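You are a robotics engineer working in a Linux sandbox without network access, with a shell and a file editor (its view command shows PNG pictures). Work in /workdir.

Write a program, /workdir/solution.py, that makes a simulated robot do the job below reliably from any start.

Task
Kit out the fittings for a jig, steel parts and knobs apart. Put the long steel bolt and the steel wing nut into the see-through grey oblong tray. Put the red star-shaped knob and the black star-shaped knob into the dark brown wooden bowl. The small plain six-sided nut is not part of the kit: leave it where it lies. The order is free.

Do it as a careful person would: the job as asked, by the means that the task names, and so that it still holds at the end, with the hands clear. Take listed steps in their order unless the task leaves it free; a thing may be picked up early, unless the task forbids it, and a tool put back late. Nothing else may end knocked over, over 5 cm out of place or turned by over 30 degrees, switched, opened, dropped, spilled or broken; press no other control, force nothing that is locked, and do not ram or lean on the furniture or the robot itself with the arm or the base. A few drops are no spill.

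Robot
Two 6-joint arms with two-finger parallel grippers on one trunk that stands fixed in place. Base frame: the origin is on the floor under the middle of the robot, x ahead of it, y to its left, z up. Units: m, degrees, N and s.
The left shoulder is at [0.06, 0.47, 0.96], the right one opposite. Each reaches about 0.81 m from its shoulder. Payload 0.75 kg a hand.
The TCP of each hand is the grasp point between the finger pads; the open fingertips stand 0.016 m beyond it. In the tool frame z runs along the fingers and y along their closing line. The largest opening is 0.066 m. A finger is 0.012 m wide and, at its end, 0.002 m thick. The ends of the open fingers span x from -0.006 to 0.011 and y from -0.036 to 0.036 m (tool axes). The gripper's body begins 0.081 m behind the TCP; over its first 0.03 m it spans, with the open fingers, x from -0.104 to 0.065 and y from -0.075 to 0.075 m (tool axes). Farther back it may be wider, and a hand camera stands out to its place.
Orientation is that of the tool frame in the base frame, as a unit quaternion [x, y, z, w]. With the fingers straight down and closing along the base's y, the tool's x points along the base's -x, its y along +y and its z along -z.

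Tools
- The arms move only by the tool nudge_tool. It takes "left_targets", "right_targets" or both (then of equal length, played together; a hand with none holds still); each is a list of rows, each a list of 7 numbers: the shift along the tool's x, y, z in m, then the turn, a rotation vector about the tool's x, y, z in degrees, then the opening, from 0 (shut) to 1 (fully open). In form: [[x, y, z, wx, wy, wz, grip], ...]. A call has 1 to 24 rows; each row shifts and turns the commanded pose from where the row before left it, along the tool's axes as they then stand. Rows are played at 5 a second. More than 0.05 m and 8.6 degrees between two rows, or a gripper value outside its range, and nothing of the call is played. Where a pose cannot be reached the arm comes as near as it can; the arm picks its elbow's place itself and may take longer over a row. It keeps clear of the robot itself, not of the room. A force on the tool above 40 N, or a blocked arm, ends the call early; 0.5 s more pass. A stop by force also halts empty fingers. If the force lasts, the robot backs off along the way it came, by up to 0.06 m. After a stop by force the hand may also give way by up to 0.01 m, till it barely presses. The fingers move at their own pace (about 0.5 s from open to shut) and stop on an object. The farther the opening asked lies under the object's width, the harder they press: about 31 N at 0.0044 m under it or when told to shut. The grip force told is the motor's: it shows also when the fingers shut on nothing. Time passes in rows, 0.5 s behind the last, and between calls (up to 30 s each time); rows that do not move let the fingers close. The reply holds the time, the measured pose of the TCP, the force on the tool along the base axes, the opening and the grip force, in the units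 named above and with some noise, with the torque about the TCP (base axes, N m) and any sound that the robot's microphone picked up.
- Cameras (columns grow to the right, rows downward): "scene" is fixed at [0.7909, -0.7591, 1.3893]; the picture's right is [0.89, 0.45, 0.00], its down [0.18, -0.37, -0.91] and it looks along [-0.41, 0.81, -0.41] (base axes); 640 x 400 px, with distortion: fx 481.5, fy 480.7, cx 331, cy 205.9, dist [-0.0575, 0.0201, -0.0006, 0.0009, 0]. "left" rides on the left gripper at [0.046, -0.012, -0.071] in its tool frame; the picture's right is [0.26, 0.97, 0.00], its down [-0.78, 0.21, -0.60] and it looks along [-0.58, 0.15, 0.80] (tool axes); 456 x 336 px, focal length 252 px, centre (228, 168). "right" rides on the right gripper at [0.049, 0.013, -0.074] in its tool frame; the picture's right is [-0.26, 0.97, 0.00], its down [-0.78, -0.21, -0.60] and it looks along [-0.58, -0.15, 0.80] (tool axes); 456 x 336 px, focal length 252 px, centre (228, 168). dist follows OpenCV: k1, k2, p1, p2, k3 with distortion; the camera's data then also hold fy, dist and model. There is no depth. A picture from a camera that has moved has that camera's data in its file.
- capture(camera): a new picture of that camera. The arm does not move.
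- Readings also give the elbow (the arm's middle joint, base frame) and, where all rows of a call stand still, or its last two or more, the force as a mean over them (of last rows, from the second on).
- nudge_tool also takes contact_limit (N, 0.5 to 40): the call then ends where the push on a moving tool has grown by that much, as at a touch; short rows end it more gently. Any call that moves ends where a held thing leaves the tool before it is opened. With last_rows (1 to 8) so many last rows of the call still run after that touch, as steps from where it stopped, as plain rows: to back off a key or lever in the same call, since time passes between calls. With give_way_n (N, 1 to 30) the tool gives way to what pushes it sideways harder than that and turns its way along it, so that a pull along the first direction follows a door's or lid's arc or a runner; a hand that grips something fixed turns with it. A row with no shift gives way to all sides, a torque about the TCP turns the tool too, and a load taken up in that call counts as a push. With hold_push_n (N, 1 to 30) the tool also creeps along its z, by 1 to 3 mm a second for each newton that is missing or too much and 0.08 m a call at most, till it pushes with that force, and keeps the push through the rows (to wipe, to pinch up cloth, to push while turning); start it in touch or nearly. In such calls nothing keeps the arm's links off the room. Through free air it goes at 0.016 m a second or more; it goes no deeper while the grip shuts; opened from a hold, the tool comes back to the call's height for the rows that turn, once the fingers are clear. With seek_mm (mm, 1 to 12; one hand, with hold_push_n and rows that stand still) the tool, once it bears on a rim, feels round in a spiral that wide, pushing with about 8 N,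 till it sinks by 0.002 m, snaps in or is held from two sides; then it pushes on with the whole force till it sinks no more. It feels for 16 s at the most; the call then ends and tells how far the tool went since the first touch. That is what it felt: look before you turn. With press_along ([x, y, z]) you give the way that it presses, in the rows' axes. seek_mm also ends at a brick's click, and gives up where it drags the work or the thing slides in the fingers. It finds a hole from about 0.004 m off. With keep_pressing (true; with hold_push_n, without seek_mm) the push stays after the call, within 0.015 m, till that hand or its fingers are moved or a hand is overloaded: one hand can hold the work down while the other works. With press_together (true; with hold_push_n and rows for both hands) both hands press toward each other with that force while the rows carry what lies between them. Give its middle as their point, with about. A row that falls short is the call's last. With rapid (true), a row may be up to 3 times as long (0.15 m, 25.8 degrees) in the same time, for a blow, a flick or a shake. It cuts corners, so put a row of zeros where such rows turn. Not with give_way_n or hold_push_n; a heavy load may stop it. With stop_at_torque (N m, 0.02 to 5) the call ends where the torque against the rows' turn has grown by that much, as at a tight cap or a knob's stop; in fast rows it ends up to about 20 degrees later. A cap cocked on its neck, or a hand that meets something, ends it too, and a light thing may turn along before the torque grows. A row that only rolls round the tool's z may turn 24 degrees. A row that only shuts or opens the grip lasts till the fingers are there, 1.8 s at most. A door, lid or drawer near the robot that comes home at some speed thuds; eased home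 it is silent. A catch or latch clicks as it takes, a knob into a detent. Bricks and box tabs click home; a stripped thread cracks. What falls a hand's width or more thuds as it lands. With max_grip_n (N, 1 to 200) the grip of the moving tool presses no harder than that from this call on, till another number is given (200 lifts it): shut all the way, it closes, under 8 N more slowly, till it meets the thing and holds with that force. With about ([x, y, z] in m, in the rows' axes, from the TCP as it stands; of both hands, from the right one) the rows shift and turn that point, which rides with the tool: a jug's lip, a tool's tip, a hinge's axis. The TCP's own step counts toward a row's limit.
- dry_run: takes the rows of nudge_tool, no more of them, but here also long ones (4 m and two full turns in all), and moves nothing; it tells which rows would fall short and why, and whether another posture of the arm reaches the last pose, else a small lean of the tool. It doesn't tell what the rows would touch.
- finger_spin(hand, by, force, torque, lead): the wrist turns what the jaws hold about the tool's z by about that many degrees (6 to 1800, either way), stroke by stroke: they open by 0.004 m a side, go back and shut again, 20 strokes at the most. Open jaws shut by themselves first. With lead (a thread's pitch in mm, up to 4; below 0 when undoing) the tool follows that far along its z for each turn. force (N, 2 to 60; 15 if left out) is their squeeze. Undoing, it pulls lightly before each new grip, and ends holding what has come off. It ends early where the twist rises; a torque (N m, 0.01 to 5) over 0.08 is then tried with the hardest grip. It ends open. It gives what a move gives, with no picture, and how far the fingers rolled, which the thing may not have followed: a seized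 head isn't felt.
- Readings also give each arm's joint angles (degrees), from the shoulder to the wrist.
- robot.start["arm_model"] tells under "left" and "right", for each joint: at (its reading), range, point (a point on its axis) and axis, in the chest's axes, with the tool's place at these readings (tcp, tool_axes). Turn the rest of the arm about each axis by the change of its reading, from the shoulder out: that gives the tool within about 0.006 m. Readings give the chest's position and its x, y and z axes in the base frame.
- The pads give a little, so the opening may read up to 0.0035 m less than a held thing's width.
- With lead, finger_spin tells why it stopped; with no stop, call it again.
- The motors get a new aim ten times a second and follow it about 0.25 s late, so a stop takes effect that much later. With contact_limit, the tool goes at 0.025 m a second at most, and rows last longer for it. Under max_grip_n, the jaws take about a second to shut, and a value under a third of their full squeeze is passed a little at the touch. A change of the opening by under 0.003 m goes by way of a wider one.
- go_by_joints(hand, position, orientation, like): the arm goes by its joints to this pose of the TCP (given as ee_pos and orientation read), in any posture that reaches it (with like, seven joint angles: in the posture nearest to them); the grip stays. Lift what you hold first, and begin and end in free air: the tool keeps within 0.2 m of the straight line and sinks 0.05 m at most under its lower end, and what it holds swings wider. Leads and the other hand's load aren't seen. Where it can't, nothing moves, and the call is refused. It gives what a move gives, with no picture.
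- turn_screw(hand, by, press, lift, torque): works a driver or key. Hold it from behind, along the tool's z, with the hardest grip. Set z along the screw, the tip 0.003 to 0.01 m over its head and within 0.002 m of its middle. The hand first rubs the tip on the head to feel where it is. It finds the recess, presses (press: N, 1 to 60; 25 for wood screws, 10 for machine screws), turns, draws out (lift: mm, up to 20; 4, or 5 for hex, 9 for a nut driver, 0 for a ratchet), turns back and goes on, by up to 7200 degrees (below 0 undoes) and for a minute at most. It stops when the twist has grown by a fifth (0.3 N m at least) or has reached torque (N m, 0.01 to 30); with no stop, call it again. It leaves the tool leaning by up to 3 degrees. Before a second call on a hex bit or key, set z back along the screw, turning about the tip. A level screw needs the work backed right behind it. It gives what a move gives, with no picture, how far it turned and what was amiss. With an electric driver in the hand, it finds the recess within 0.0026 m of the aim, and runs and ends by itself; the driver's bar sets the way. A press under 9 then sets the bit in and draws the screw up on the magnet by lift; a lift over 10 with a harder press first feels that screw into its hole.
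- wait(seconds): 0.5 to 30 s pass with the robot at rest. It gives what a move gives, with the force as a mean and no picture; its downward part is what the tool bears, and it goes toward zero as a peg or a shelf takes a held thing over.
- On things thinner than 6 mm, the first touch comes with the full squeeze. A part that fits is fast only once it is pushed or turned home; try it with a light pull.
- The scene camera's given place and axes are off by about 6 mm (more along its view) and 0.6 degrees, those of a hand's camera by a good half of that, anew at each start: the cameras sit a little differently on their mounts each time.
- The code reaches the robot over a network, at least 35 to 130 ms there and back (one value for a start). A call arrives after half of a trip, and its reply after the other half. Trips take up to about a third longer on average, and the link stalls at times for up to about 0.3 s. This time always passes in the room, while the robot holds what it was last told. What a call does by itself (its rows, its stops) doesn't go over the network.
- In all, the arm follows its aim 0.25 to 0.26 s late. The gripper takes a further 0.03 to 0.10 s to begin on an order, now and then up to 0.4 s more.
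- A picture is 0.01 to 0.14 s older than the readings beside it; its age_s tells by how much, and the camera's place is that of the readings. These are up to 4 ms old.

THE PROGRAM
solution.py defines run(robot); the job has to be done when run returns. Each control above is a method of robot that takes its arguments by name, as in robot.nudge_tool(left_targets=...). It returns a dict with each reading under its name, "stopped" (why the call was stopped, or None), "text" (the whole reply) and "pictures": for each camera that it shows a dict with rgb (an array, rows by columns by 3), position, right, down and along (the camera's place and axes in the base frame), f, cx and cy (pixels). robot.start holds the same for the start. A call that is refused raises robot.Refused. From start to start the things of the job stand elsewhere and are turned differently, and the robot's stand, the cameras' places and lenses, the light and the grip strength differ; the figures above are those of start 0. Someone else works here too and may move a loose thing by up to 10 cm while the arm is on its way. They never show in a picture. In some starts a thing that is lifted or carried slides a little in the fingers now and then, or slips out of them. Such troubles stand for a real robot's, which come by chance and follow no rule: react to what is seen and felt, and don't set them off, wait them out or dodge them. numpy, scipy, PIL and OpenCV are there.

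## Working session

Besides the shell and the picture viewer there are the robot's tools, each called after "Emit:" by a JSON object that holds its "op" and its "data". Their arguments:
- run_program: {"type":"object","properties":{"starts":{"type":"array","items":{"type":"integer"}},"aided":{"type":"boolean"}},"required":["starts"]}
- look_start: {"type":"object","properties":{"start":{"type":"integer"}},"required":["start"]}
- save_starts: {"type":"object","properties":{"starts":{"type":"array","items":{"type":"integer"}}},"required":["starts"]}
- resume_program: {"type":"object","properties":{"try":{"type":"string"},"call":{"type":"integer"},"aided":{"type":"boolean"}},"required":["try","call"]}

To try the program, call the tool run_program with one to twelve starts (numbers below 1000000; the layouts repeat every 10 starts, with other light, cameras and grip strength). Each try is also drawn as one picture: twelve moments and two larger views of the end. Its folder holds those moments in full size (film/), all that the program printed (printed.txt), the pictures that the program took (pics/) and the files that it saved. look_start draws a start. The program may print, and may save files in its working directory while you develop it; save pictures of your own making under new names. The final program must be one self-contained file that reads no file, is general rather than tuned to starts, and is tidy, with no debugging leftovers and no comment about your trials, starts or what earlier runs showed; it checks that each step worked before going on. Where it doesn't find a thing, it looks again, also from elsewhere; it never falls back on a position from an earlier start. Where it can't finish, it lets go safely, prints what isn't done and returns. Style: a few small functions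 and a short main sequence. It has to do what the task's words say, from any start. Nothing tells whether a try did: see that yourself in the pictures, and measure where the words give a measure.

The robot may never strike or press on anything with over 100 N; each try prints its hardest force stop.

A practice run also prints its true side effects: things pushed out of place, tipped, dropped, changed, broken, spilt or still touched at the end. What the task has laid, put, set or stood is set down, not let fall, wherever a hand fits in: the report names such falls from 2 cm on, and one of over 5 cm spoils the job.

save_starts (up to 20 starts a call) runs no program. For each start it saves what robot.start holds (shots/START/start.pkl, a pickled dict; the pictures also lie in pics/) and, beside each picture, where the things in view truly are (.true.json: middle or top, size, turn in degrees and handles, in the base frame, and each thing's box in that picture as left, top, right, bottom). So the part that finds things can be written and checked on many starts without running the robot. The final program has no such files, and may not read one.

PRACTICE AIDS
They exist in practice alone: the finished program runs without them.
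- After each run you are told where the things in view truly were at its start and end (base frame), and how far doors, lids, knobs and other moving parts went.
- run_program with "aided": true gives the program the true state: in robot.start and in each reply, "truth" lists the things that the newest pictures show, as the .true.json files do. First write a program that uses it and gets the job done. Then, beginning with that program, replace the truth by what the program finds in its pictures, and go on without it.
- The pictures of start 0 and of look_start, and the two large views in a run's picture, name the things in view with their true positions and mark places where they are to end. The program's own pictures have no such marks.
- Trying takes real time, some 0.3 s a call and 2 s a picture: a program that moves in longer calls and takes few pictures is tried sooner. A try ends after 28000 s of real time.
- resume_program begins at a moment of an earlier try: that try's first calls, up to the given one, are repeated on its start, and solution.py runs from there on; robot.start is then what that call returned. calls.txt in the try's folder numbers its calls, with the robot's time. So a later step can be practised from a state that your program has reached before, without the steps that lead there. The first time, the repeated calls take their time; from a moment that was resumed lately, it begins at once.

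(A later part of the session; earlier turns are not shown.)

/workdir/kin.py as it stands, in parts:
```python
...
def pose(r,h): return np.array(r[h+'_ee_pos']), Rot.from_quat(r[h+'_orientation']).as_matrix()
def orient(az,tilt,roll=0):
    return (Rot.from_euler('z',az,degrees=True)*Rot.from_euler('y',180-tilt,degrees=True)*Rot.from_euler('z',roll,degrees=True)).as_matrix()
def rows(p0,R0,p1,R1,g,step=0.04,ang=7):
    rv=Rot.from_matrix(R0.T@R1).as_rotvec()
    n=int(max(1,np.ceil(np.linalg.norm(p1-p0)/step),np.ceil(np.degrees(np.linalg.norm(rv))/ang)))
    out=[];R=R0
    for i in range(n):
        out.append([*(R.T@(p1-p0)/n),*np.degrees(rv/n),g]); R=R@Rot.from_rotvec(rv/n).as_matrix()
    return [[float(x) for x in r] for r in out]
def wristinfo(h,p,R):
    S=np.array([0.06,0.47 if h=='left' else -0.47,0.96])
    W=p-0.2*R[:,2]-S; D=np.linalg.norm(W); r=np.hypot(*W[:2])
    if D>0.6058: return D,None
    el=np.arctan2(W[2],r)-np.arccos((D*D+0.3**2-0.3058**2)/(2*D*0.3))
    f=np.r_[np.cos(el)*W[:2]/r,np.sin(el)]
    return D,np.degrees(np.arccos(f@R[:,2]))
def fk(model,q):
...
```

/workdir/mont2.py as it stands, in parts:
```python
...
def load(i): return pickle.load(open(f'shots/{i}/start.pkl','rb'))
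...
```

View /workdir/v/a.png

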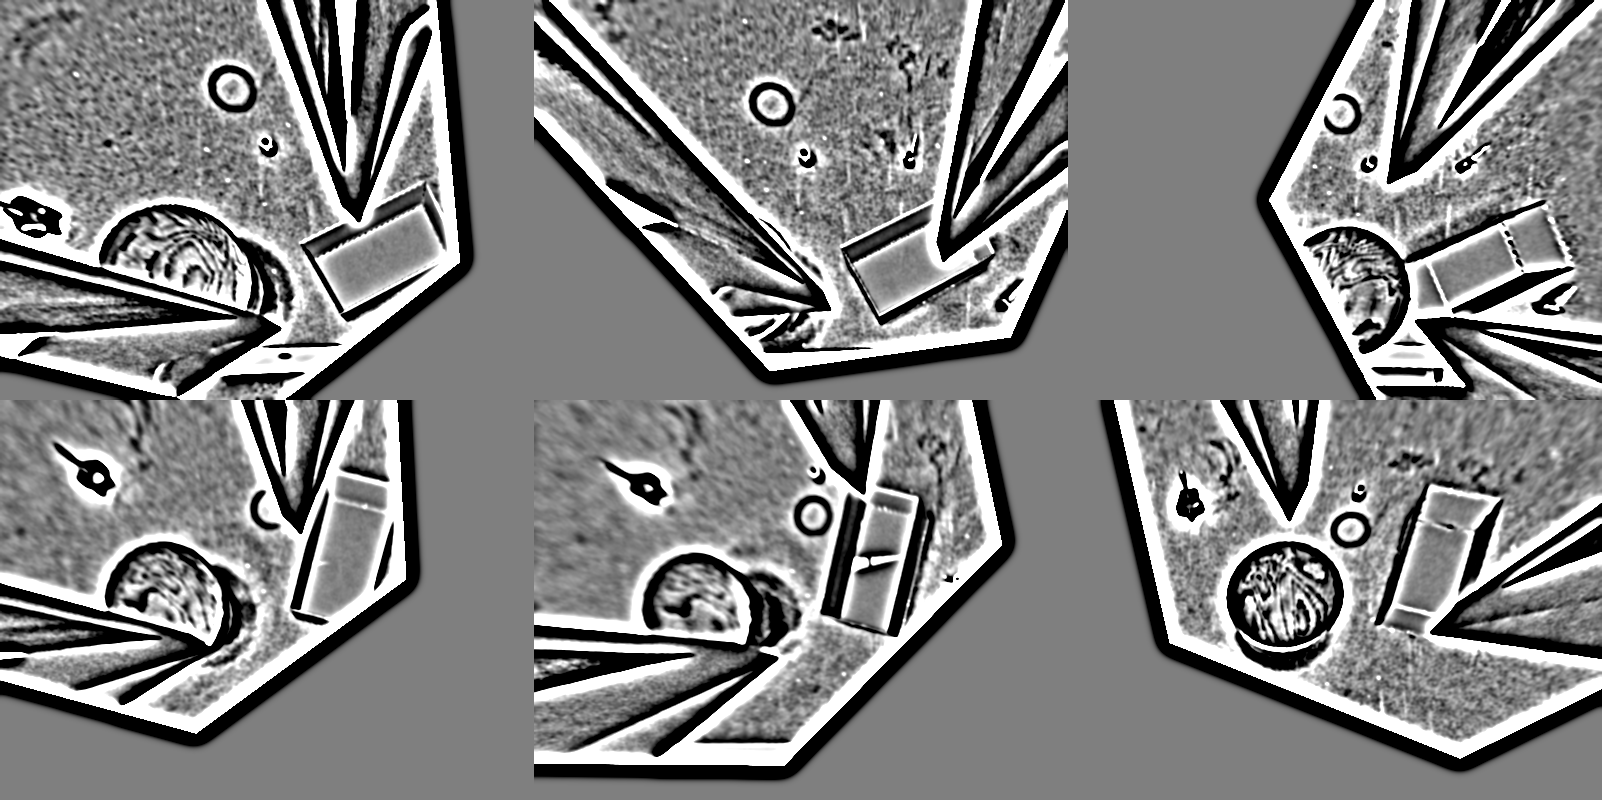

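```bash
cd /workdir; cat > ba.py <<'E'
import pickle,cv2,numpy as np,sys
from kin import *
from scipy.optimize import least_squares
RES=0.0015; X1,Y1=0.9,0.45
def camof(p): return np.array(p['position']),np.array([p['right'],p['down'],p['along']]).T
def proj(P,c,Rc):
    d=(P-c)@Rc; return np.stack([228+251.5*d[...,0]/d[...,2],168+251.5*d[...,1]/d[...,2]],-1),d[...,2]
def back(uv,c,Rc,z=0.93):
    d=np.c_[(uv-[228,168])/251.5,np.ones(len(uv))]@Rc.T
    return c+d*((z-c[2])/d[:,2])[:,None]
def tablemask(rgb):
    f=cv2.GaussianBlur(rgb.astype('f4'),(0,0),1.2)+3
    L=np.log(f); a=L[...,0]-L[...,1]; b=L[...,1]-L[...,2]; v=L.mean(2)
    m=v>np.log(70)
    ma,mb,mv=[np.median(x[m&(a+b>0.12)]) for x in (a,b,v)]
    m=(np.hypot(a-ma,b-mb)<0.07)&(abs(v-mv)<0.4)
    return cv2.erode(cv2.morphologyEx(m.astype('u1'),cv2.MORPH_CLOSE,np.ones((3,3))),np.ones((7,7)))
X,Y=np.meshgrid(np.arange(X1,0.3,-RES),np.arange(Y1,-0.5,-RES),indexing='ij'); G=np.stack([X,Y,np.full_like(X,0.93)],-1)
def ortho(rgb,m,c,Rc):
    uv,z=proj(G,c,Rc); uv[(z<0)|(np.linalg.norm(G-c,axis=-1)>0.55)]=-9; uv=uv.astype('f4')
    g=cv2.remap(np.log(rgb.astype('f4').mean(2)+5),uv,None,cv2.INTER_LINEAR); w=cv2.remap(m.astype('f4'),uv,None,cv2.INTER_LINEAR)>0.99
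    w=w.astype('f4'); nb=lambda s:cv2.GaussianBlur(g*w,(0,0),s)/(cv2.GaussianBlur(w,(0,0),s)+1e-6)
    return np.clip((nb(1.0)-nb(5))*w,-.03,.03),w
def match(A,B,S,H=16):
    (a,wa),(b,wb)=A,B; out=[]
    ok=cv2.blur(wa,(2*H,2*H))>0.9; ok&=cv2.blur(wb,(2*H,2*H))>0.7
    for i in range(H+S,a.shape[0]-H-S,H):
        for j in range(H+S,a.shape[1]-H-S,H):
            if not ok[i,j]: continue
            r=cv2.matchTemplate(b[i-H-S:i+H+S+1,j-H-S:j+H+S+1]+1e-4*np.random.randn(2*(H+S)+1,2*(H+S)+1).astype('f4'),a[i-H:i+H+1,j-H:j+H+1],cv2.TM_CCOEFF_NORMED)
            _,mx,_,(x,y)=cv2.minMaxLoc(r)
            if mx<0.45 or x in(0,2*S) or y in (0,2*S): continue
            dx=(r[y,x+1]-r[y,x-1])/2/(2*mx-r[y,x+1]-r[y,x-1]); dy=(r[y+1,x]-r[y-1,x])/2/(2*mx-r[y+1,x]-r[y-1,x])
            r[max(0,y-4):y+5,max(0,x-4):x+5]=0
            if r.max()>0.8*mx: continue
            out.append((X1-i*RES,Y1-j*RES,X1-(i+y+dy-S)*RES,Y1-(j+x+dx-S)*RES))
    return np.array(out).reshape(-1,4)
def allmatch(V,cams,S):
    O=[ortho(v['rgb'],v['m'],*c) for v,c in zip(V,cams)]; M=[]
    for i in range(len(V)):
        for j in range(i):
            m=match(O[i],O[j],S)
            if len(m)>=4:
                z=np.full(len(m),0.93)
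                M.append((i,j,proj(np.c_[m[:,:2],z],*cams[i])[0],proj(np.c_[m[:,2:],z],*cams[j])[0]))
    return M
def resid(M,cams): return np.concatenate([(back(a,*cams[i])-back(b,*cams[j]))[:,:2].ravel() for i,j,a,b in M])*1000
if __name__=='__main__':
  for d in sys.argv[1:]:
    L=pickle.load(open(d+'/log.pkl','rb')); mod=L[0][3]['arm_model']
    V=[]
    for h,q,R,r,c in L[1:]:
        p=c['pictures'][h]; qj=np.array(r[h+'_joint angles']); tp,tR=fk(mod[h],qj); cp,cR=camof(p)
        V.append(dict(h=h,rgb=p['rgb'],m=tablemask(p['rgb']),q=qj,off=(tR.T@(cp-tp),tR.T@cR),cam=(cp,cR),tool=pose(r,h),F=r[h+'_wrist_force']))
    def jc(x):
        out=[]
        for v in V:
            o=x[:6] if v['h']=='left' else x[6:12]
            tp,tR=fk(mod[v['h']],v['q']+np.insert(o,2,0)); out.append((tp+tR@v['off'][0],tR@v['off'][1]))
        return out
    x=np.zeros(12)
    for S in (40,12):
        M=allmatch(V,jc(x),S)
        for sc in (10,3,1.5):
            x=least_squares(lambda x:np.r_[resid(M,jc(x)),x*2],x,loss='cauchy',f_scale=sc,max_nfev=15).x
        e=abs(resid(M,jc(x))); print(d,S,len(M),len(e)//2,np.round(x,2),np.percentile(e,[50,75,90]).round(2))
    c0=jc(x)
    def fc(y): return [(c+y[6*i:6*i+3]/1000,Rot.from_rotvec(y[6*i+3:6*i+6],degrees=True).as_matrix()@R) for i,(c,R) in enumerate(c0)]
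    y=np.zeros(6*len(V))
    y=least_squares(lambda y:np.r_[resid(M,fc(y)),y*np.tile([.1,.1,.1,.3,.3,.3],len(V))],y,loss='soft_l1',f_scale=0.5,max_nfev=12).x
    e=abs(resid(M,fc(y))); print('free',np.percentile(e,[50,75,90]).round(2))
    for i,(v,(c,R)) in enumerate(zip(V,fc(y))):
        E=R@v['cam'][1].T; tcp=c+E@(v['tool'][0]-v['cam'][0])
        print(v['h'][0],sum(len(m[2]) for m in M if i in m[:2]),'tcp err',np.round((tcp-v['tool'][0])*1000,1),'rot',Rot.from_matrix(E).as_rotvec(degrees=True).round(1),'vs model',y[6*i:6*i+6].round(1))
    pickle.dump((V,fc(y),M),open(d+'/ba.pkl','wb'))
E
time python3 ba.py runs/003_start4
```

```text
runs/003_start4 40 302 6682 [ 0.76  0.02 -0.21  0.95 -0.67  1.55  0.16 -0.51  0.14 -2.52  4.07  3.19] [0.89 1.48 2.17]
runs/003_start4 12 385 10497 [ 0.83  0.06 -0.25  0.96 -0.63  1.52  0.14 -0.38  0.1  -2.49  4.08  3.23] [0.82 1.38 1.97]
free [0.1  0.18 0.29]
r 828 tcp err [ -8.   -5.2 -16.7] rot [-3.9  1.8 -3.2] vs model [ -1.5  10.4 -14.9  -0.1  -0.2  -0.1]
r 1238 tcp err [ -3.6  -9.7 -13.7] rot [-4.1  0.7 -3.9] vs model [  0.8   7.2 -14.7  -0.2  -0.2  -0.1]
r 597 tcp err [-15.   11.1 -21.5] rot [-2.7  4.2 -2.3] vs model [ -1.6  20.5 -17.   -0.1  -0.2  -0.3]
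r 658 tcp err [  2.1  -7.6 -19. ] rot [-3.5  0.4 -4.7] vs model [  4.9  10.1 -19.1  -0.2  -0.2  -0.2]
r 1129 tcp err [ -8.6 -13.4 -12.2] rot [-4.5  0.9 -3.9] vs model [ -2.9   3.  -14.5  -0.2  -0.1  -0.2]
r 797 tcp err [ -6.9   1.7 -20.6] rot [-3.3  3.3 -1.9] vs model [  2.8  13.4 -13.7  -0.2  -0.2  -0.2]
r 383 tcp err [-11.4   9.9 -20.9] rot [-2.6  4.  -2.1] vs model [  0.4  19.9 -14.   -0.1  -0.2  -0.3]
r 646 tcp err [  0.9 -17.1 -17.8] rot [-3.8  0.1 -4.6] vs model [  2.8   0.5 -19.   -0.2  -0.1  -0.1]
r 773 tcp err [-10.4  -2.8 -18.2] rot [-3.7  1.5 -4.3] vs model [ -2.9  12.9 -19.   -0.   -0.1  -0.2]
r 712 tcp err [  6.   -9.2 -17.3] rot [-3.4  0.3 -4.2] vs model [  5.9   8.1 -15.6  -0.2  -0.1  -0.1]
r 557 tcp err [  9.   -9.2 -14.1] rot [-3.1 -0.2 -4.4] vs model [  6.9   7.9 -13.6  -0.3  -0.   -0.1]
r 1020 tcp err [ -4.9 -10.6 -16. ] rot [-3.8  1.3 -3.5] vs model [ -0.3   5.8 -14.3  -0.2  -0.2  -0.1]
r 1074 tcp err [ -6.   -4.9 -18.1] rot [-3.6  2.3 -2.4] vs model [  0.7   9.1 -12.8  -0.1  -0.2  -0.2]
r 1024 tcp err [ -3.6  -7.9 -13.3] rot [-3.8  0.6 -3.9] vs model [  0.3   8.9 -13.7  -0.1  -0.2  -0.1]
r 129 tcp err [-13.1  13.3 -16.8] rot [-3.2  3.5 -4. ] vs model [  2.   22.5 -18.8  -0.3  -0.   -0.2]
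l 730 tcp err [-14.7 -20.5  -9.6] rot [-1.2  0.7  0.4] vs model [ -7.4 -11.7 -12.    0.1  -0.2   0. ]
l 397 tcp err [ -6.9 -18.1  -8.9] rot [-1.5  1.   0.4] vs model [  1.2 -10.8 -11.2   0.   -0.1  -0.1]
l 574 tcp err [ -6.1 -17.8 -11.5] rot [-1.5  1.   0.2] vs model [  2.4 -10.7 -13.4   0.1  -0.1  -0.1]
l 335 tcp err [-11.5 -16.7  -9.4] rot [-1.3  0.8  0.3] vs model [ -2.9  -8.7 -11.5   0.1  -0.2   0. ]
l 498 tcp err [ -7.8 -15.6  -9.4] rot [-1.6  0.8  0.1] vs model [  1.5  -8.1 -10.4   0.   -0.1  -0.1]
l 890 tcp err [ -7.9 -20.9 -13.7] rot [-1.5  0.7  0.2] vs model [ -0.2 -13.3 -15.4   0.1  -0.2  -0. ]
l 665 tcp err [-6.5 -8.2 -9.1] rot [-1.7  1.3 -0.1] vs model [ 4.1 -1.4 -9.8 -0.   0.1 -0.2]
l 398 tcp err [ -2.4 -14.7 -15. ] rot [-1.4  1.2  0.1] vs model [  6.6  -8.5 -16.4  -0.    0.   -0.1]
l 620 tcp err [ -6.2 -16.1 -11.7] rot [-1.5  1.   0.2] vs model [  2.7  -9.1 -13.6   0.1  -0.1  -0.1]
l 1044 tcp err [-15.1 -20.5  -7.4] rot [-1.5  0.7  0.5] vs model [ -8.  -11.7 -10.1   0.1  -0.3   0. ]
l 534 tcp err [ -9.4 -24.1  -9.4] rot [-1.2  0.8  0.6] vs model [ -3.9 -16.1 -12.4   0.2  -0.2   0. ]
l 612 tcp err [-13.5 -20.9  -8.5] rot [-1.4  0.6  0.5] vs model [ -6.3 -12.2 -11.1   0.   -0.3  -0. ]
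l 952 tcp err [-13.  -28.6  -9.1] rot [-1.3  0.5  0.7] vs model [ -9.2 -20.1 -12.4   0.1  -0.3   0.1]
l 1180 tcp err [-12.3 -19.3 -11.1] rot [-1.6  0.8  0.1] vs model [ -4.2 -10.8 -12.8   0.1  -0.1  -0. ]
l 0 tcp err [ 2.2 -7.   1. ] rot [-1.  -0.7  0.4] vs model [0. 0. 0. 0. 0. 0.]
real	1m48.664s
user	1m52.866s
sys	0m2.871s
```

```bash
cd /workdir; (python3 ba.py runs/003_start0 | head -3 & python3 ba.py runs/003_start7 | head -3; wait) 2>/dev/null; ls runs/*/ba.pkl
```

```text
runs/003_start7 40 371 10641 [-1.28 -0.44 -0.04  2.55  1.16 -2.31 -0.11 -0.35  0.17  0.83  1.58 -0.47] [1.84 3.36 5.01]
runs/003_start7 12 372 11959 [-1.34 -0.44 -0.12  2.59  1.26 -2.59 -0.13 -0.35  0.16  0.83  1.61 -0.43] [1.85 3.34 4.89]
free [0.2  0.38 0.64]
runs/003_start0 40 374 9936 [ 1.93  0.4   0.25 -3.81  0.11 -0.76 -1.19 -0.04 -0.49  2.01  1.85  1.72] [1.95 3.28 4.63]
runs/003_start0 12 387 13171 [ 2.01  0.44  0.26 -3.87  0.04 -0.67 -1.16  0.02 -0.61  1.98  1.97  1.78] [1.99 3.33 4.72]
free [0.5  0.98 1.75]
runs/003_start0/ba.pkl
runs/003_start4/ba.pkl
runs/003_start7/ba.pkl
```

```bash
cd /workdir; cat > ba2.py <<'E'
from ba import *
def pres(m,ci,cj):
    i,j,a,b=m
    return np.r_[(proj(back(a,*ci),*cj)[0]-b).ravel(),(proj(back(b,*cj),*ci)[0]-a).ravel()]
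def pert(c,y): return c[0]+y[:3]/1000,Rot.from_rotvec(y[3:],degrees=True).as_matrix()@c[1]
def free(V,cams,M,anch):
    n=len(V)
    for it in range(8):
        H=np.zeros((6*n,6*n));g=np.zeros(6*n);E=[]
        def add(f,ids,sc):
            r=f(*[cams[k] for k in ids]);J=[]
            for a in range(len(ids)):
                for e in np.eye(6)*.01:
                    J.append((f(*[pert(cams[k],e) if b==a else cams[k] for b,k in enumerate(ids)])-r)/.01)
            J=np.array(J).T;w=1/(1+(r/sc)**2);ix=np.concatenate([np.arange(6*k,6*k+6) for k in ids])
            H[np.ix_(ix,ix)]+=J.T@(J*w[:,None]);g[ix]+=J.T@(r*w);return r
        for m in M: E.append(add(lambda a,b:pres(m,a,b),m[:2],max(.5,4/(it+1))))
        A=[add(lambda c:(proj(P,*c)[0]-uv),[k],1.5) for k,P,uv in anch]
        for k in range(n): add(lambda c:np.r_[(c[0]-V[k]['cam'][0])*1000/30,Rot.from_matrix(c[1]@V[k]['cam'][1].T).as_rotvec(degrees=True)/10],[k],99)
        d=-np.linalg.solve(H,g); cams=[pert(c,d[6*k:6*k+6]) for k,c in enumerate(cams)]
    print('px',np.percentile(abs(np.concatenate(E)),[50,90]).round(2),len(A),np.percentile(np.abs(A),[50,90]).round(2) if A else '')
    return cams
def anchors(V,cams,T):
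    out=[]
    for k,v in enumerate(V):
        f=v['rgb'].astype('f4')+5
        for t in T:
            if t['name'] not in('star knob',): continue
            P=np.array(t['centre']);P[2]=0.939; uv,z=proj(P,*cams[k]); r=251.5*.022/z
            if z<0: continue
            m=((f[...,0]>2*f[...,1])|(f.max(2)<75)).astype('u1'); m=cv2.morphologyEx(m,cv2.MORPH_CLOSE,np.ones((5,5)))
            n,lab,st,ce=cv2.connectedComponentsWithStats(m)
            for i in range(1,n):
                if np.linalg.norm(ce[i]-uv)<2.5*r and 1.4*r*r<st[i,4]<4*r*r and st[i,0]>0 and st[i,1]>0 and st[i,0]+st[i,2]<456: out.append((k,P,ce[i]+.5))
    return out
if __name__=='__main__':
  for d in sys.argv[1:]:
    V,cams,M=pickle.load(open(d+'/ba.pkl','rb')); L=pickle.load(open(d+'/log.pkl','rb'))
    cams=free(V,cams,M,[]); M=allmatch(V,cams,8)
    cams=free(V,cams,M,[]); cams=free(V,cams,M,anchors(V,cams,L[0][3]['truth']))
    pickle.dump((V,cams,M),open(d+'/ba2.pkl','wb'))
E
cat > ba3.py <<'E'
from ba2 import *
np.set_printoptions(suppress=True,linewidth=160)
for d in sys.argv[1:]:
    V,cams,M=pickle.load(open(d+'/ba2.pkl','rb')); mod=pickle.load(open(d+'/log.pkl','rb'))[0][3]['arm_model']
    for h in ('right','left'):
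        I=[i for i,v in enumerate(V) if v['h']==h and sum(len(m[2]) for m in M if i in m[:2])>300]
        def err(x):
            out=[]
            for i in I:
                v=V[i];tp,tR=fk(mod[h],v['q']+np.insert(x[:6],2,0))
                c=tp+tR@(v['off'][0]+x[6:9]/1000)+x[12:15]/1000;R=tR@Rot.from_rotvec(x[9:12],degrees=True).as_matrix()@v['off'][1]
                out.append(np.r_[(cams[i][0]-c)*1000,Rot.from_matrix(cams[i][1]@R.T).as_rotvec(degrees=True)])
            return np.array(out)
        x=least_squares(lambda x:np.r_[(err(x)*[1,1,1,4,4,4]).ravel(),x*np.r_[[.2]*6,[.2]*3,[2]*3,[.1]*3]],np.zeros(15)).x
        print(d,h,'joints',x[:6].round(2),'tool t',x[6:9].round(1),'r',x[9:12].round(2),'base',x[12:].round(1),'rms',err(x).std(0).round(2))
        if '-v' in os.environ.get('O',''):
          for i,e in zip(I,err(x)):
            v=V[i];c,R=cams[i];E=R@v['cam'][1].T; tcp=c+E@(v['tool'][0]-v['cam'][0])
            print('  tcp',np.round((tcp-v['tool'][0])*1000,1),Rot.from_matrix(E).as_rotvec(degrees=True).round(1),'res',e.round(1),v['q'][4:].round(),np.round(v['F']))
E
(python3 ba2.py runs/003_start0 runs/003_start4 & python3 ba2.py runs/003_start7; wait); python3 ba3.py runs/003_start{0,4,7};O=-v python3 ba3.py runs/003_start0
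```

```text
px [0.1  0.32] 0 
px [0.08 0.28] 0 
px [0.08 0.28] 10 [0.42 0.69]
px [0.1  0.34] 0 
px [0.08 0.29] 0 
px [0.08 0.29] 6 [0.31 0.73]
px [0.05 0.18] 0 
px [0.04 0.15] 0 
px [0.04 0.15] 4 [0.22 0.47]
runs/003_start0 right joints [-0.49 -0.23  0.57  1.98  0.12  1.13] tool t [-1.8 -5.1  3.8] r [-0.41 -0.6   0.05] base [ 5.9 -1.3  1.9] rms [0.23 0.36 0.5  0.05 0.06 0.04]
runs/003_start0 left joints [ 0.85  0.68 -0.48 -4.77  0.82 -0.26] tool t [ 8.6  1.7 -6. ] r [-0.16  0.07 -0.03] base [-2.8 -7.9  2.4] rms [0.46 0.5  0.91 0.05 0.04 0.06]
runs/003_start4 right joints [ 0.29 -0.04  0.03 -2.6   3.84  2.94] tool t [-0.5 -0.2 -4. ] r [ 0.08 -0.07  0.03] base [8.8 5.7 0.6] rms [0.23 0.2  0.29 0.04 0.07 0.04]
runs/003_start4 left joints [ 0.31 -0.12 -0.04  0.88 -0.88  1.43] tool t [ 1.5  0.1 -2.4] r [-0.08  0.2  -0.02] base [3.9 5.6 1.1] rms [0.23 0.45 0.34 0.03 0.04 0.04]
runs/003_start7 right joints [-0.3   0.09 -0.2   0.93  1.55  0.76] tool t [-3.4  4.5 -1. ] r [ 0.12 -0.1  -0.03] base [ 6.4 -4.7 -0.3] rms [0.21 0.22 0.29 0.03 0.05 0.04]
runs/003_start7 left joints [-0.96  0.32 -0.23  1.84  0.7  -3.62] tool t [0.3 3.8 3.5] r [-0.39 -0.45 -0.  ] base [ 2.3 -2.1  2.4] rms [0.24 0.35 0.49 0.05 0.04 0.03]
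runs/003_start0 right joints [-0.49 -0.23  0.57  1.98  0.12  1.13] tool t [-1.8 -5.1  3.8] r [-0.41 -0.6   0.05] base [ 5.9 -1.3  1.9] rms [0.23 0.36 0.5  0.05 0.06 0.04]
  tcp [ 8.3 -1.1 -1.1] [ 2.   1.7 -0.8] res [-0.3 -0.1  0.5 -0.1  0.  -0. ] [  4.  96. -13.] [-21. -17. -16.]
  tcp [9.  2.3 0.2] [ 2.6  1.6 -0.8] res [ 0.3  0.6  0.  -0.   0.  -0. ] [ 18.  87. -42.] [18.  6. 10.]
  tcp [ 7.2 -3.3 -4.1] [ 1.6  1.1 -0.6] res [-0.4  0.9 -1.3 -0.  -0.1 -0. ] [ -8. 105.  28.] [-14. -16. -18.]
  tcp [ 7.9 -5.2 -3.6] [ 1.9  1.7 -1.1] res [ 0.2 -0.1  0.2  0.   0.  -0. ] [-17.  73.  34.] [10. 16.  8.]
  tcp [ 6.1 -5.9 -3.9] [ 1.6  1.2 -0.8] res [-0.1 -0.3 -0.   0.1  0.   0. ] [-13.  94.  55.] [-16. -19. -16.]
  tcp [9.2 1.7 2.4] [ 2.6  2.2 -1.1] res [ 0.1 -0.4  0.3  0.1  0.1 -0. ] [ 22.  55. -72.] [12.  6.  5.]
  tcp [ 8.9  0.1 -1.2] [ 2.4  1.8 -1. ] res [ 0.3  0.3  0.3  0.  -0.   0. ] [ -2.  71. -27.] [-12. -11. -10.]
  tcp [ 8.2 -3.  -3.1] [ 1.9  1.5 -0.6] res [ 0.1 -0.1 -0.5  0.  -0.   0.1] [-10.  94.  14.] [-14. -16. -15.]
  tcp [ 8.3 -3.  -1.6] [ 2.1  1.8 -1. ] res [-0.2 -0.3  0.6 -0.1  0.  -0. ] [-3. 79.  3.] [2. 4. 7.]
  tcp [8.9 1.9 1.4] [ 2.5  1.9 -1. ] res [ 0.  -0.2  0.3  0.   0.  -0. ] [ 19.  78. -56.] [-9. -3. -9.]
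  tcp [8.5 0.9 0.3] [ 2.5  1.8 -0.9] res [-0.2 -0.4  0.5  0.1  0.1  0.1] [ 11.  84. -42.] [-21. -10. -12.]
  tcp [ 6.5 -5.6 -5.9] [ 1.7  1.6 -1.4] res [ 0.1  0.2 -0.4 -0.  -0.   0. ] [-12.  58.  65.] [10. 12.  6.]
  tcp [8.4 3.3 1.3] [ 2.6  1.8 -0.9] res [-0.2  0.2  0.2  0.1  0.  -0.1] [ 20.  83. -59.] [-16.  -4. -12.]
  tcp [ 7.1 -5.5 -4.2] [ 1.3  1.3 -0.7] res [ 0.2 -0.2 -0.5  0.  -0.1  0. ] [-14.  98.  50.] [-10. -18. -17.]
runs/003_start0 left joints [ 0.85  0.68 -0.48 -4.77  0.82 -0.26] tool t [ 8.6  1.7 -6. ] r [-0.16  0.07 -0.03] base [-2.8 -7.9  2.4] rms [0.46 0.5  0.91 0.05 0.04 0.06]
  tcp [-3.6  4.3  2.1] [ 3.3 -3.2  1.2] res [-0.4 -0.4 -0.8  0.1 -0.   0. ] [-9. 93. 18.] [-11.  17. -14.]
  tcp [-2.1  6.7 -0.2] [ 4.1 -3.   0. ] res [-0.5 -0.2 -0.   0.  -0.   0. ] [ 2. 76. -6.] [  9. -11.   8.]
  tcp [-2.1  7.4 -1.8] [ 4.5 -2.4 -0.2] res [-0.2 -0.3  0.6  0.  -0.  -0. ] [  8.  74. -18.] [ 18. -15.   8.]
  tcp [-2.7  4.4  2. ] [ 3.8 -3.3 -0.2] res [-0.   0.1 -0.9 -0.   0.  -0. ] [-10.  69.  18.] [ 10. -12.   5.]
  tcp [-5.9 -2.7  3.5] [ 3.  -3.9  0.1] res [ 0.5  0.3 -1.1  0.1  0.  -0. ] [-22.  75.  70.] [ -6.  16. -10.]
  tcp [-0.1  7.   2.9] [ 4.  -2.9  0.7] res [-0.6 -0.8 -0.9  0.  -0.1  0.1] [ -6.  83. -19.] [-11.  12. -12.]
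  tcp [-7.9 -3.8  2.7] [ 3.2 -3.6  0.1] res [ 0.4  0.7 -0.5 -0.   0.  -0.1] [-22.  73.  77.] [-11.  23.  -8.]
  tcp [-4.9 -0.6  2.2] [ 3.5 -3.3  0.7] res [ 0.3 -1.  -0.8  0.  -0.1  0. ] [-8. 86. 53.] [ 3. -4. -4.]
  tcp [-3.1  5.4  1. ] [ 3.7 -3.3  0.2] res [-0.4  0.4 -0.6 -0.  -0.   0. ] [-7. 74. 12.] [-3.  2.  3.]
  tcp [ 0.1  8.2 -0.3] [ 4.5 -2.2 -0.3] res [-0.2  0.6  1.4 -0.   0.1  0. ] [  7.  66. -46.] [-17.  13.  -8.]
  tcp [-2.9  7.8 -3.9] [ 4.8 -1.9 -0.9] res [ 0.7 -0.3  1.3  0.  -0.   0. ] [ 20.  69. -24.] [ 15. -11.   5.]
  tcp [ 2.1  8.6 -1.2] [ 4.5 -2.2 -0.1] res [ 0.4 -0.   1.2  0.   0.   0.1] [ 12.  78. -48.] [-18.  13. -10.]
  tcp [ 2.9  8.1 -4.2] [ 4.9 -1.1 -1. ] res [ 0.8 -0.   1.1  0.  -0.   0. ] [ 27.  67. -89.] [17. -7.  6.]
  tcp [-0.9  7.7  3.6] [ 3.9 -2.8  0.3] res [-0.5  0.7  0.1 -0.1  0.  -0.1] [ -9.  75. -28.] [-15.  15. -11.]
```

```bash
cd /workdir; cat kin.py > solution.py; cat >> solution.py <<'E'
LOG=[]
def run(robot):
    r=robot.start; LOG.append(('start',None,None,r,None))
    T=r['truth']; cur={h:pose(r,h) for h in ('left','right')}
    def go(h,q,R1,g=1.0,cams=None):
        rr=rows(*cur[h],np.array(q),R1,g)
        for k in range(0,len(rr),24): r=robot.nudge_tool(**{h+'_targets':rr[k:k+24]})
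        cur[h]=(np.array(q),R1)
        for cam in ([h] if cams is None else cams):
            c=robot.capture(camera=cam); LOG.append((cam,q,R1,r,c))
    for h,s in (('right',-1),('left',1)):
        S=np.array([0.06,s*0.47,0.96])
        go(h,(0.33,s*0.3,1.17),orient(0,0))
        go(h,(0.42,s*0.12,1.15),orient(-s*30,10))
        for t in T:
            if t['name'] in('bolt','wing nut','star knob','nut') and t['centre'][1]*s>0:
                c=np.array(t['centre']); az=np.degrees(np.arctan2(*(c-S)[[1,0]]))
                for roll,dist in ((0,0.16),(60,0.10),(-60,0.10),(0,0.075)):
                    for tilt in range(0,60,5):
                        R1=orient(az,tilt,roll); q=c+[0,0,dist]+R1[:,0]*0.02*[1,1,0]-R1[:,2]*dist*[1,1,0]
                        D,b=wristinfo(h,q,R1)
                        if D<0.595 and b<120: go(h,q,R1); break
                go(h,q+[0,0,.06]-R1[:,2]*.03,R1,cams=[])
        go(h,(0.35,s*0.35,1.15),orient(0,0),cams=[])
    go('left',(0.36,0.12,1.15),orient(-70,35),cams=[])
    for ro,g in ((0,1.0),(90,1.0),(90,0.0),(-90,0.5)):
        go('right',(0.38,-0.15,1.08),orient(20,0,ro),g,cams=['left','right'])
    pickle.dump(LOG,open('log.pkl','wb'))
E
```

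```text
(no output)
```

Emit:
{"op": "run_program", "data": {"starts": [4,6], "aided": true}}

```text
start 4: the program ran to its end; ended at 95 s after 69 calls; force stops 0; side effects: none; picture: runs/004_start4/film.png
truly, at the start (base frame, m): bolt middle [0.411, -0.401, 0.939], turned -48.0 degrees; clear parts tray middle [0.453, -0.252, 0.947], turned -153.0 degrees; wing nut middle [0.612, -0.248, 0.94], turned 146.0 degrees; star knob middle [0.369, 0.186, 0.95], turned -131.0 degrees; turned walnut bowl middle [0.406, -0.033, 0.957], turned -16.0 degrees; star knob middle [0.504, 0.178, 0.95], turned 10.0 degrees; spare bar lamp middle [0.527, 0.667, 0.941], turned -172.0 degrees; nut middle [0.607, -0.1, 0.934], turned -180.0 degrees
truly, at the end (base frame, m): bolt middle [0.411, -0.401, 0.939], turned -48.0 degrees; clear parts tray middle [0.453, -0.252, 0.947], turned -153.0 degrees; wing nut middle [0.612, -0.248, 0.94], turned 146.0 degrees; star knob middle [0.369, 0.186, 0.95], turned -131.0 degrees; turned walnut bowl middle [0.406, -0.033, 0.957], turned -16.0 degrees; star knob middle [0.504, 0.178, 0.95], turned 10.0 degrees; nut middle [0.607, -0.1, 0.934], turned -180.0 degrees

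start 6: the program ran to its end; ended at 89 s after 69 calls; force stops 0; side effects: none; picture: runs/004_start6/film.png
truly, at the start (base frame, m): bolt middle [0.369, -0.3, 0.939], turned -121.0 degrees; clear parts tray middle [0.404, -0.151, 0.948], turned -58.0 degrees; wing nut middle [0.566, -0.245, 0.94], turned -49.0 degrees; star knob middle [0.375, 0.218, 0.95], turned -40.0 degrees; turned walnut bowl middle [0.379, 0.03, 0.957], turned -180.0 degrees; star knob middle [0.479, 0.15, 0.95], turned 14.0 degrees; nut middle [0.559, -0.05, 0.934], turned -180.0 degrees; spare bar lamp middle [0.527, 0.717, 0.941], turned -172.0 degrees
truly, at the end (base frame, m): bolt middle [0.369, -0.3, 0.939], turned -121.0 degrees; clear parts tray middle [0.404, -0.151, 0.948], turned -58.0 degrees; wing nut middle [0.566, -0.245, 0.94], turned -49.0 degrees; star knob middle [0.375, 0.218, 0.95], turned -40.0 degrees; turned walnut bowl middle [0.379, 0.03, 0.957], turned -180.0 degrees; star knob middle [0.479, 0.15, 0.95], turned 14.0 degrees; nut middle [0.559, -0.05, 0.934], turned -180.0 degrees
```

```bash
cd /workdir; cat > m5.py <<'E'
import pickle,cv2,numpy as np,sys
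L=pickle.load(open('runs/004_start4/log.pkl','rb'))
ims=[c['pictures'][h]['rgb'] for h,q,R,r,c in L[1:]]
print(len(ims))
sel=[ims[i] for i in (2,3,5,6,7,9,19,20,-8,-6,-4,-3)]
cv2.imwrite('v/a.png',np.vstack([np.hstack(sel[k:k+4]) for k in (0,4,8)])[...,::-1])
E
python3 m5.py
```

```text
32
```

View /workdir/v/a.png

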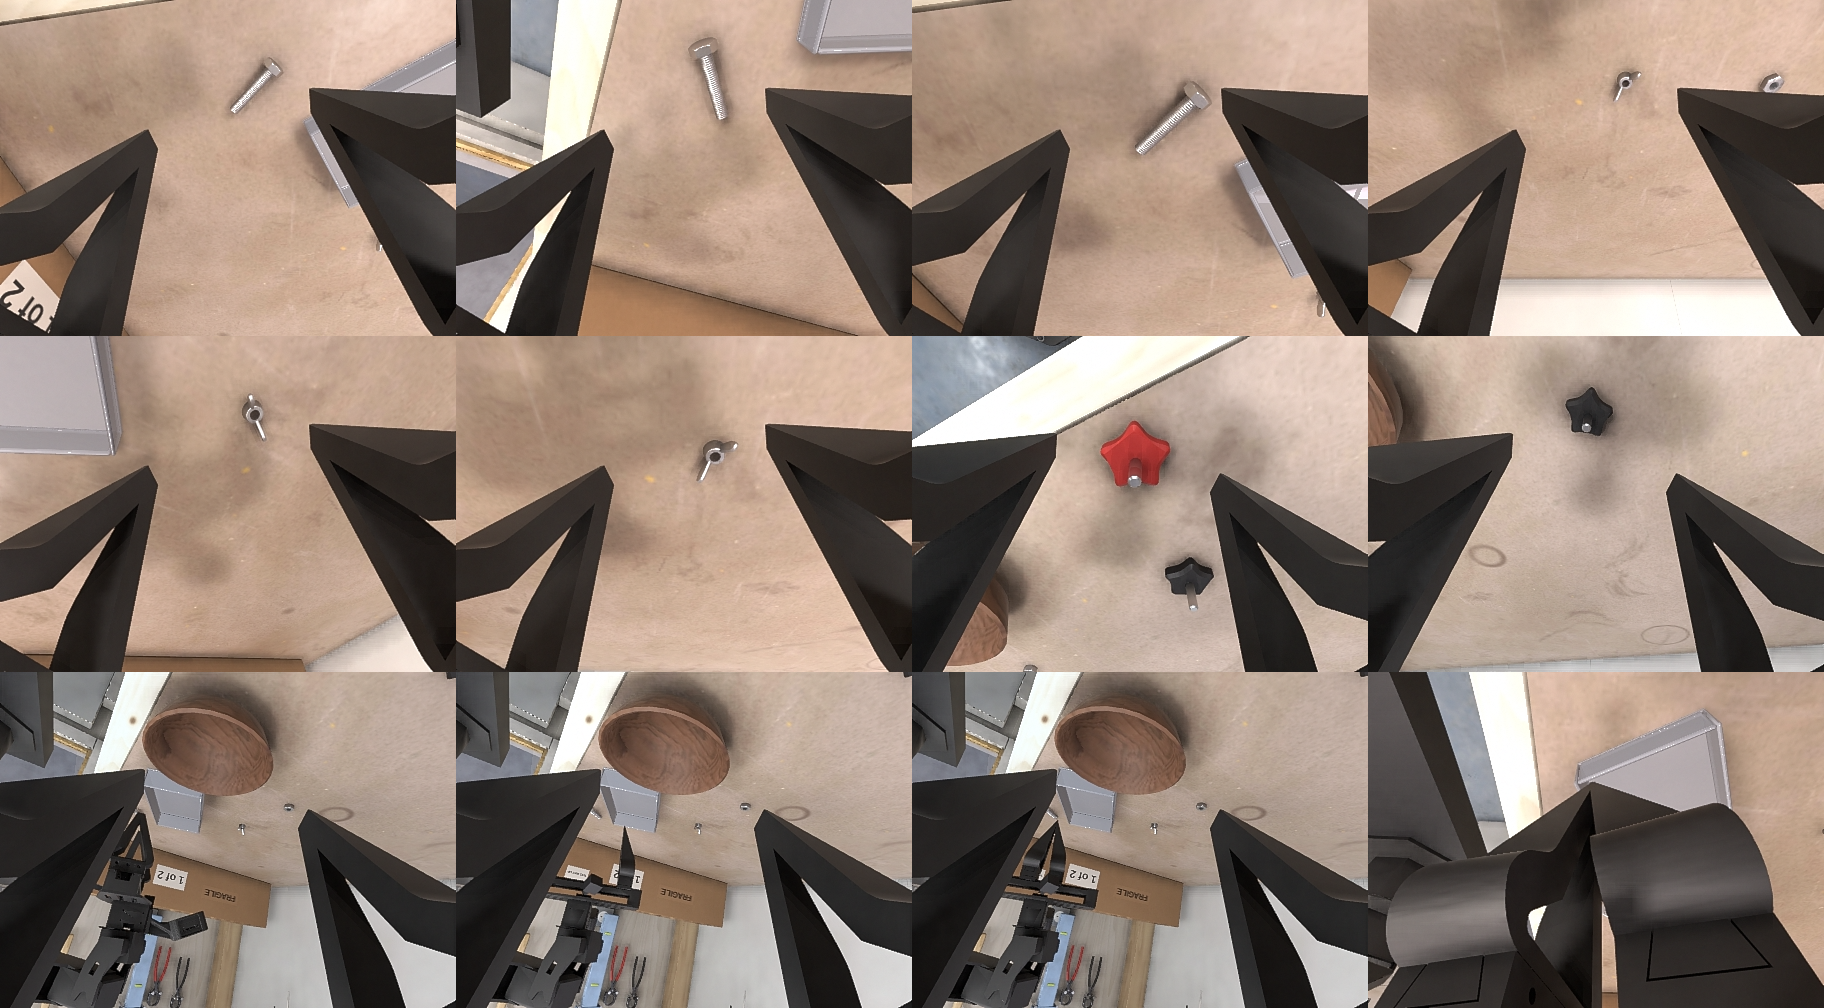

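```bash
cd /workdir; cat > m6.py <<'E'
import pickle,cv2,numpy as np,sys
from kin import *
L=pickle.load(open('runs/004_start4/log.pkl','rb'))
ims=[c['pictures'][h]['rgb'] for h,q,R,r,c in L[1:]]
def crop(im,u,v,r,g=1): return (255*(cv2.resize(im[v-r:v+r,u-r:u+r],(400,400),interpolation=cv2.INTER_CUBIC)/255.)**g).astype('u1')
S=lambda i:pickle.load(open(f'shots/{i}/start.pkl','rb'))['pictures']['scene']['rgb']
sel=[crop(S(10),225,105,80,.6),crop(S(8),265,115,80,.6),crop(S(6),250,95,70,.6),crop(S(9),545,150,95,.6),crop(ims[5],262,118,50),crop(ims[9],258,120,32),crop(ims[19],222,120,45),crop(ims[19],278,246,35)]
cv2.imwrite('v/a.png',np.vstack([np.hstack(sel[k:k+4]) for k in (0,4)])[...,::-1])
E
python3 m6.py
cat > m7.py <<'E'
import pickle,cv2,numpy as np,sys
from kin import *
np.set_printoptions(suppress=True,precision=2)
out=[]
for h in ('left','right'):
    ims=[];P=[]
    for i in range(20):
        s=pickle.load(open(f'shots/{i}/start.pkl','rb')); p=s['pictures'][h]; tp,tR=pose(s,h)
        ims.append(p['rgb'].astype('f4'))
        pts=np.array([[x,y*k,0.016] for k in (-1,1) for x in (-.006,.006) for y in (.033,.035)])@tR.T+tp
        d=pts-p['position'];z=d@p['along']; P.append(np.c_[228+251.5*(d@p['right'])/z,168+251.5*(d@p['down'])/z])
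    m=np.mean(ims,0); m=cv2.resize((255*(m/255)**.6).astype('u1')[60:200,110:350],None,fx=3.5,fy=3.5,interpolation=cv2.INTER_CUBIC)
    for u,v in np.mean(P,0): cv2.circle(m,(int((u-110)*3.5),int((v-60)*3.5)),2,(255,0,0),-1)
    print(np.mean(P,0).ravel(),np.std(P,0)[0]); out.append(m)
cv2.imwrite('v/b.png',np.hstack(out)[...,::-1])
E
python3 m7.py
```

```text
[144.02 130.02 138.88 128.86 146.07 102.02 140.56 100.69 297.6  164.53
 301.82 165.48 309.77 141.59 314.24 142.67] [1.24 1.07]
[158.74 163.69 154.55 164.64 146.66 140.81 142.22 141.89 311.56 129.34
 316.67 128.19 309.49 101.45 314.97 100.12] [2.11 1.89]
```

View /workdir/v/a.png

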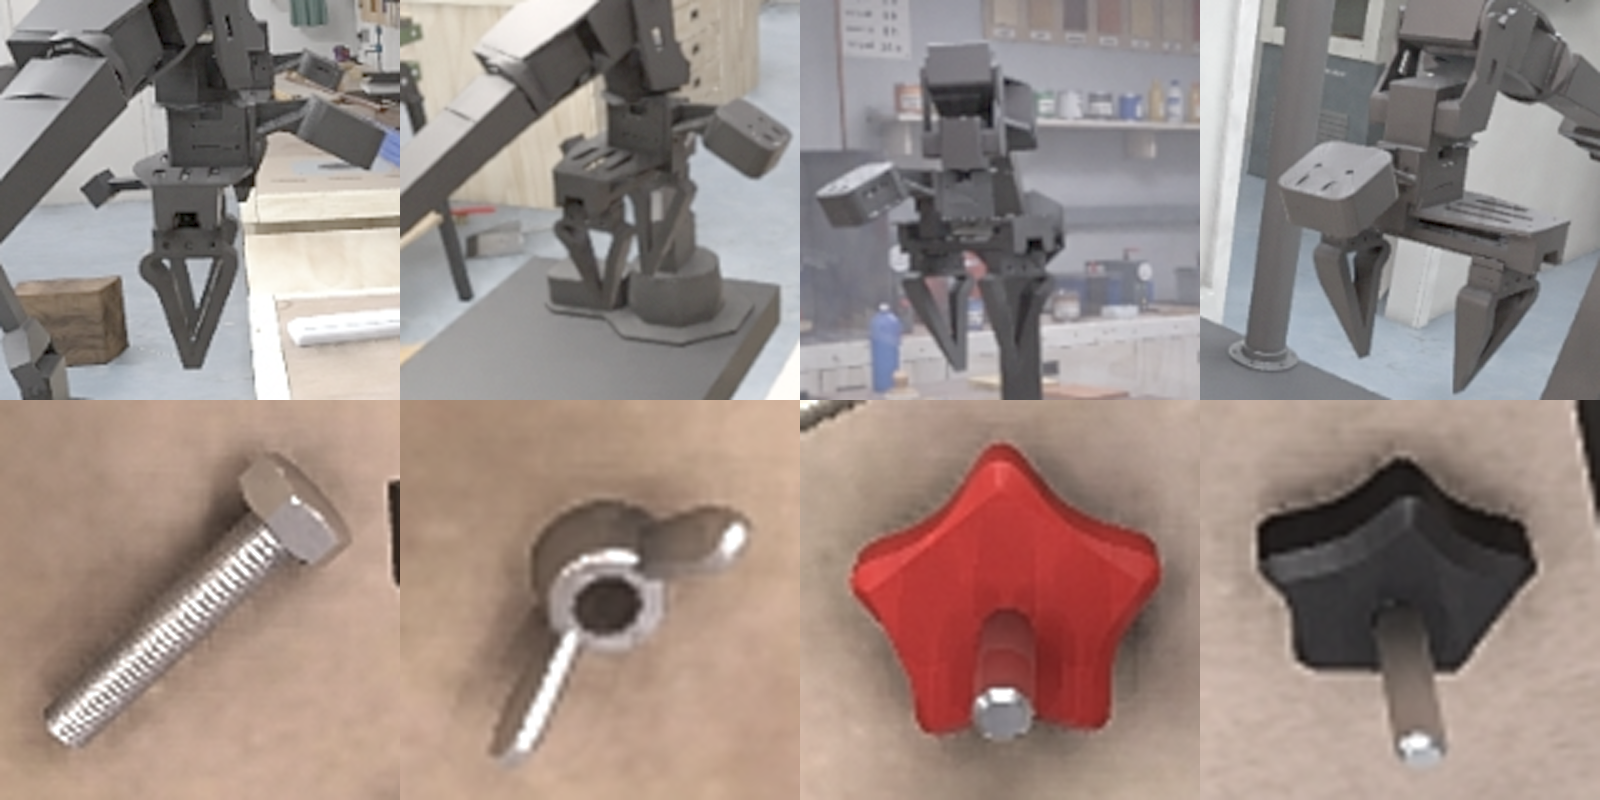

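View /workdir/v/b.png

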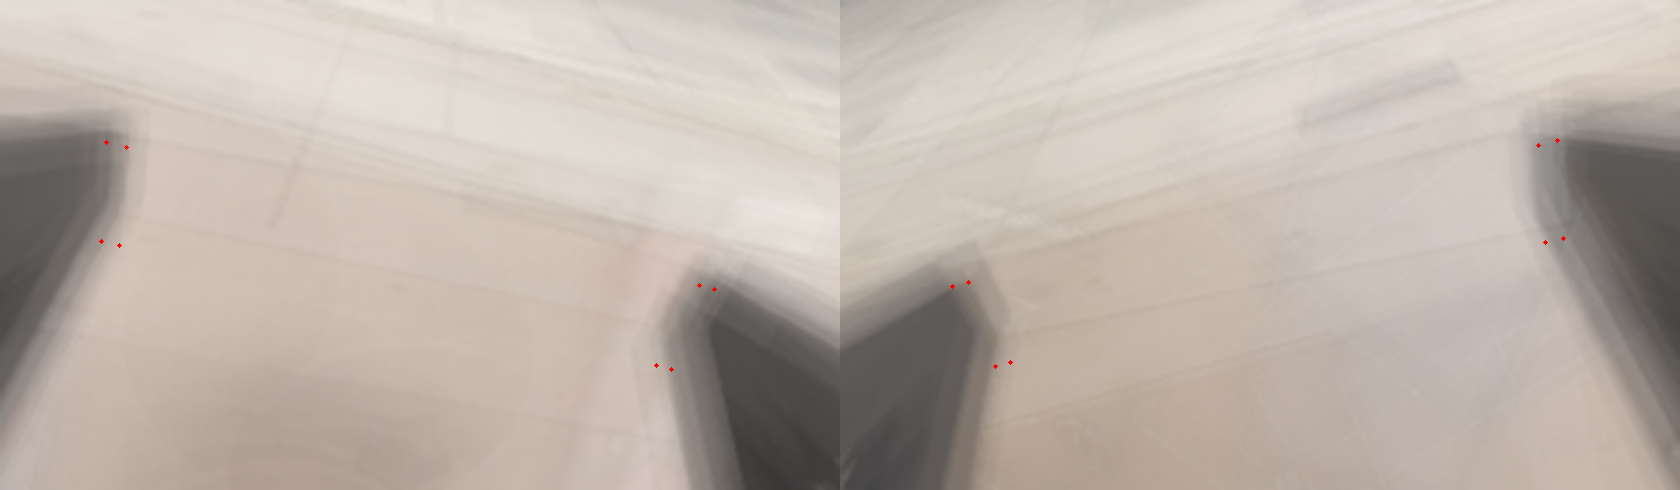

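```bash
cd /workdir; cat > m8.py <<'E'
import pickle,cv2,numpy as np,sys
from kin import *
np.set_printoptions(suppress=True,precision=2,linewidth=150)
def corners(rgb):
    g=cv2.resize(cv2.GaussianBlur(rgb.astype('f4').mean(2),(0,0),.6),None,fx=4,fy=4,interpolation=cv2.INTER_CUBIC)
    out=[]
    for sgn,u0 in ((1,110),(-1,280)):
        w=g[60*4:190*4,u0*4:(u0+66)*4]; t,_=cv2.threshold(w.astype('u1'),0,1,cv2.THRESH_OTSU)
        m=(w<t).astype('u1'); n,lab,st,_=cv2.connectedComponentsWithStats(m); v,u=np.nonzero(lab==1+st[1:,4].argmax())
        k=np.argmax(sgn*u-v); out.append([u0+(u[k]+.5)/4,60+(v[k]+.5)/4])
    return np.array(out)
for h in ('left','right'):
    A=[];C=[];D=[]
    for i in range(20):
        s=pickle.load(open(f'shots/{i}/start.pkl','rb')); p=s['pictures'][h]; tp,tR=pose(s,h)
        c=tR.T@(p['position']-tp); Rc=tR.T@np.array([p['right'],p['down'],p['along']]).T
        uv=corners(p['rgb']); d=np.c_[(uv-[228,168])/251.5,[1,1]]@Rc.T
        P=c+d*((0.016-c[2])/d[:,2])[:,None]; A.append(P[:,:2].ravel()*1000); C.append(c*1000); D.append(uv.ravel())
    A=np.array(A);print(h,np.median(A,0),A.mean(0),A.std(0),np.mean(C,0),np.std(C,0),np.mean(D,0),np.std(D,0)); print(np.c_[A,C][:8]); print('corr',np.corrcoef(np.c_[A[:,0]+A[:,2],A[:,1]+A[:,3],C].T)[:2,2:])
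L=pickle.load(open('runs/004_start4/log.pkl','rb'))
for h,q,R,r,c in L[1:14]:
    im=c['pictures'][h]['rgb']; print(im[300:320,400:420].mean((0,1)),np.median(im[100:300,180:280],(0,1)))
E
python3 m8.py
```

```text
left [  9.28 -32.89   9.71  31.51] [  9.48 -31.74  10.59  29.69] [2.71 3.94 5.19 6.63] [ 48.51 -12.87 -73.16] [0.55 0.47 0.73] [150.21  93.88 306.88 129.47] [11.23  7.09 11.75 16.23]
[[  4.08 -32.19   4.35  27.85  47.15 -12.41 -70.12]
 [ 11.84 -33.9   11.4   31.9   48.29 -12.97 -73.15]
 [  6.71 -32.86   7.23  30.4   48.11 -12.76 -73.24]
 [ 10.12 -33.63  10.05  35.1   48.61 -13.37 -73.05]
 [  7.92 -33.79  10.64  27.49  49.12 -12.7  -73.71]
 [  9.54 -32.92   9.33  31.83  48.84 -12.3  -73.71]
 [  9.51 -32.33   9.5   37.29  47.91 -12.8  -73.21]
 [  8.16 -23.01   7.87  29.99  48.61 -13.81 -73.32]]
corr [[ 0.21  0.14 -0.38]
 [ 0.24 -0.13 -0.08]]
right [ 10.6  -29.38   9.34  32.95] [ 11.67 -24.77   8.58  32.14] [6.88 8.47 4.07 4.46] [ 48.53  12.94 -73.78] [0.99 0.91 0.14] [159.9  123.19 306.84  95.17] [14.93 19.36 10.81 11.18]
[[  9.17 -29.44   9.43  37.66  47.62  12.41 -73.87]
 [ 26.56 -11.26  13.42  37.13  49.47  14.   -73.8 ]
 [  8.8  -19.48   9.24  30.82  49.49  12.84 -73.91]
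 [ 14.63 -15.07   9.76  35.    47.76  14.34 -73.72]
 [  9.76 -31.04  10.01  32.52  47.97  11.95 -73.89]
 [  6.   -33.6    7.88  28.98  48.64  11.86 -74.03]
 [ 11.92 -33.35  11.82  36.51  49.64  13.81 -73.62]
 [ 21.1  -13.    10.79  29.74  47.16  13.45 -73.75]]
corr [[0.25 0.63 0.04]
 [0.06 0.66 0.13]]
[172.56 146.17 127.79] [190. 161. 141.]
[170.87 146.75 132.51] [193. 164. 144.]
[187.13 159.22 141.46] [202. 170. 149.]
[175.   145.48 125.23] [185. 155. 133.]
[75.23 51.87 39.23] [201. 186. 174.]
[166.12 143.52 127.94] [187. 157. 136.]
[215.77 214.25 208.39] [206. 175. 153.]
[204.9  191.99 182.08] [184. 154. 131.]
[115.35  99.63  90.71] [217. 184. 162.]
[196.47 170.29 153.19] [199. 168. 146.]
[215.88 211.27 202.65] [213. 182. 161.]
[210.44 197.99 189.33] [183. 155. 134.]
[191.5  164.07 147.58] [200. 170. 149.]
```

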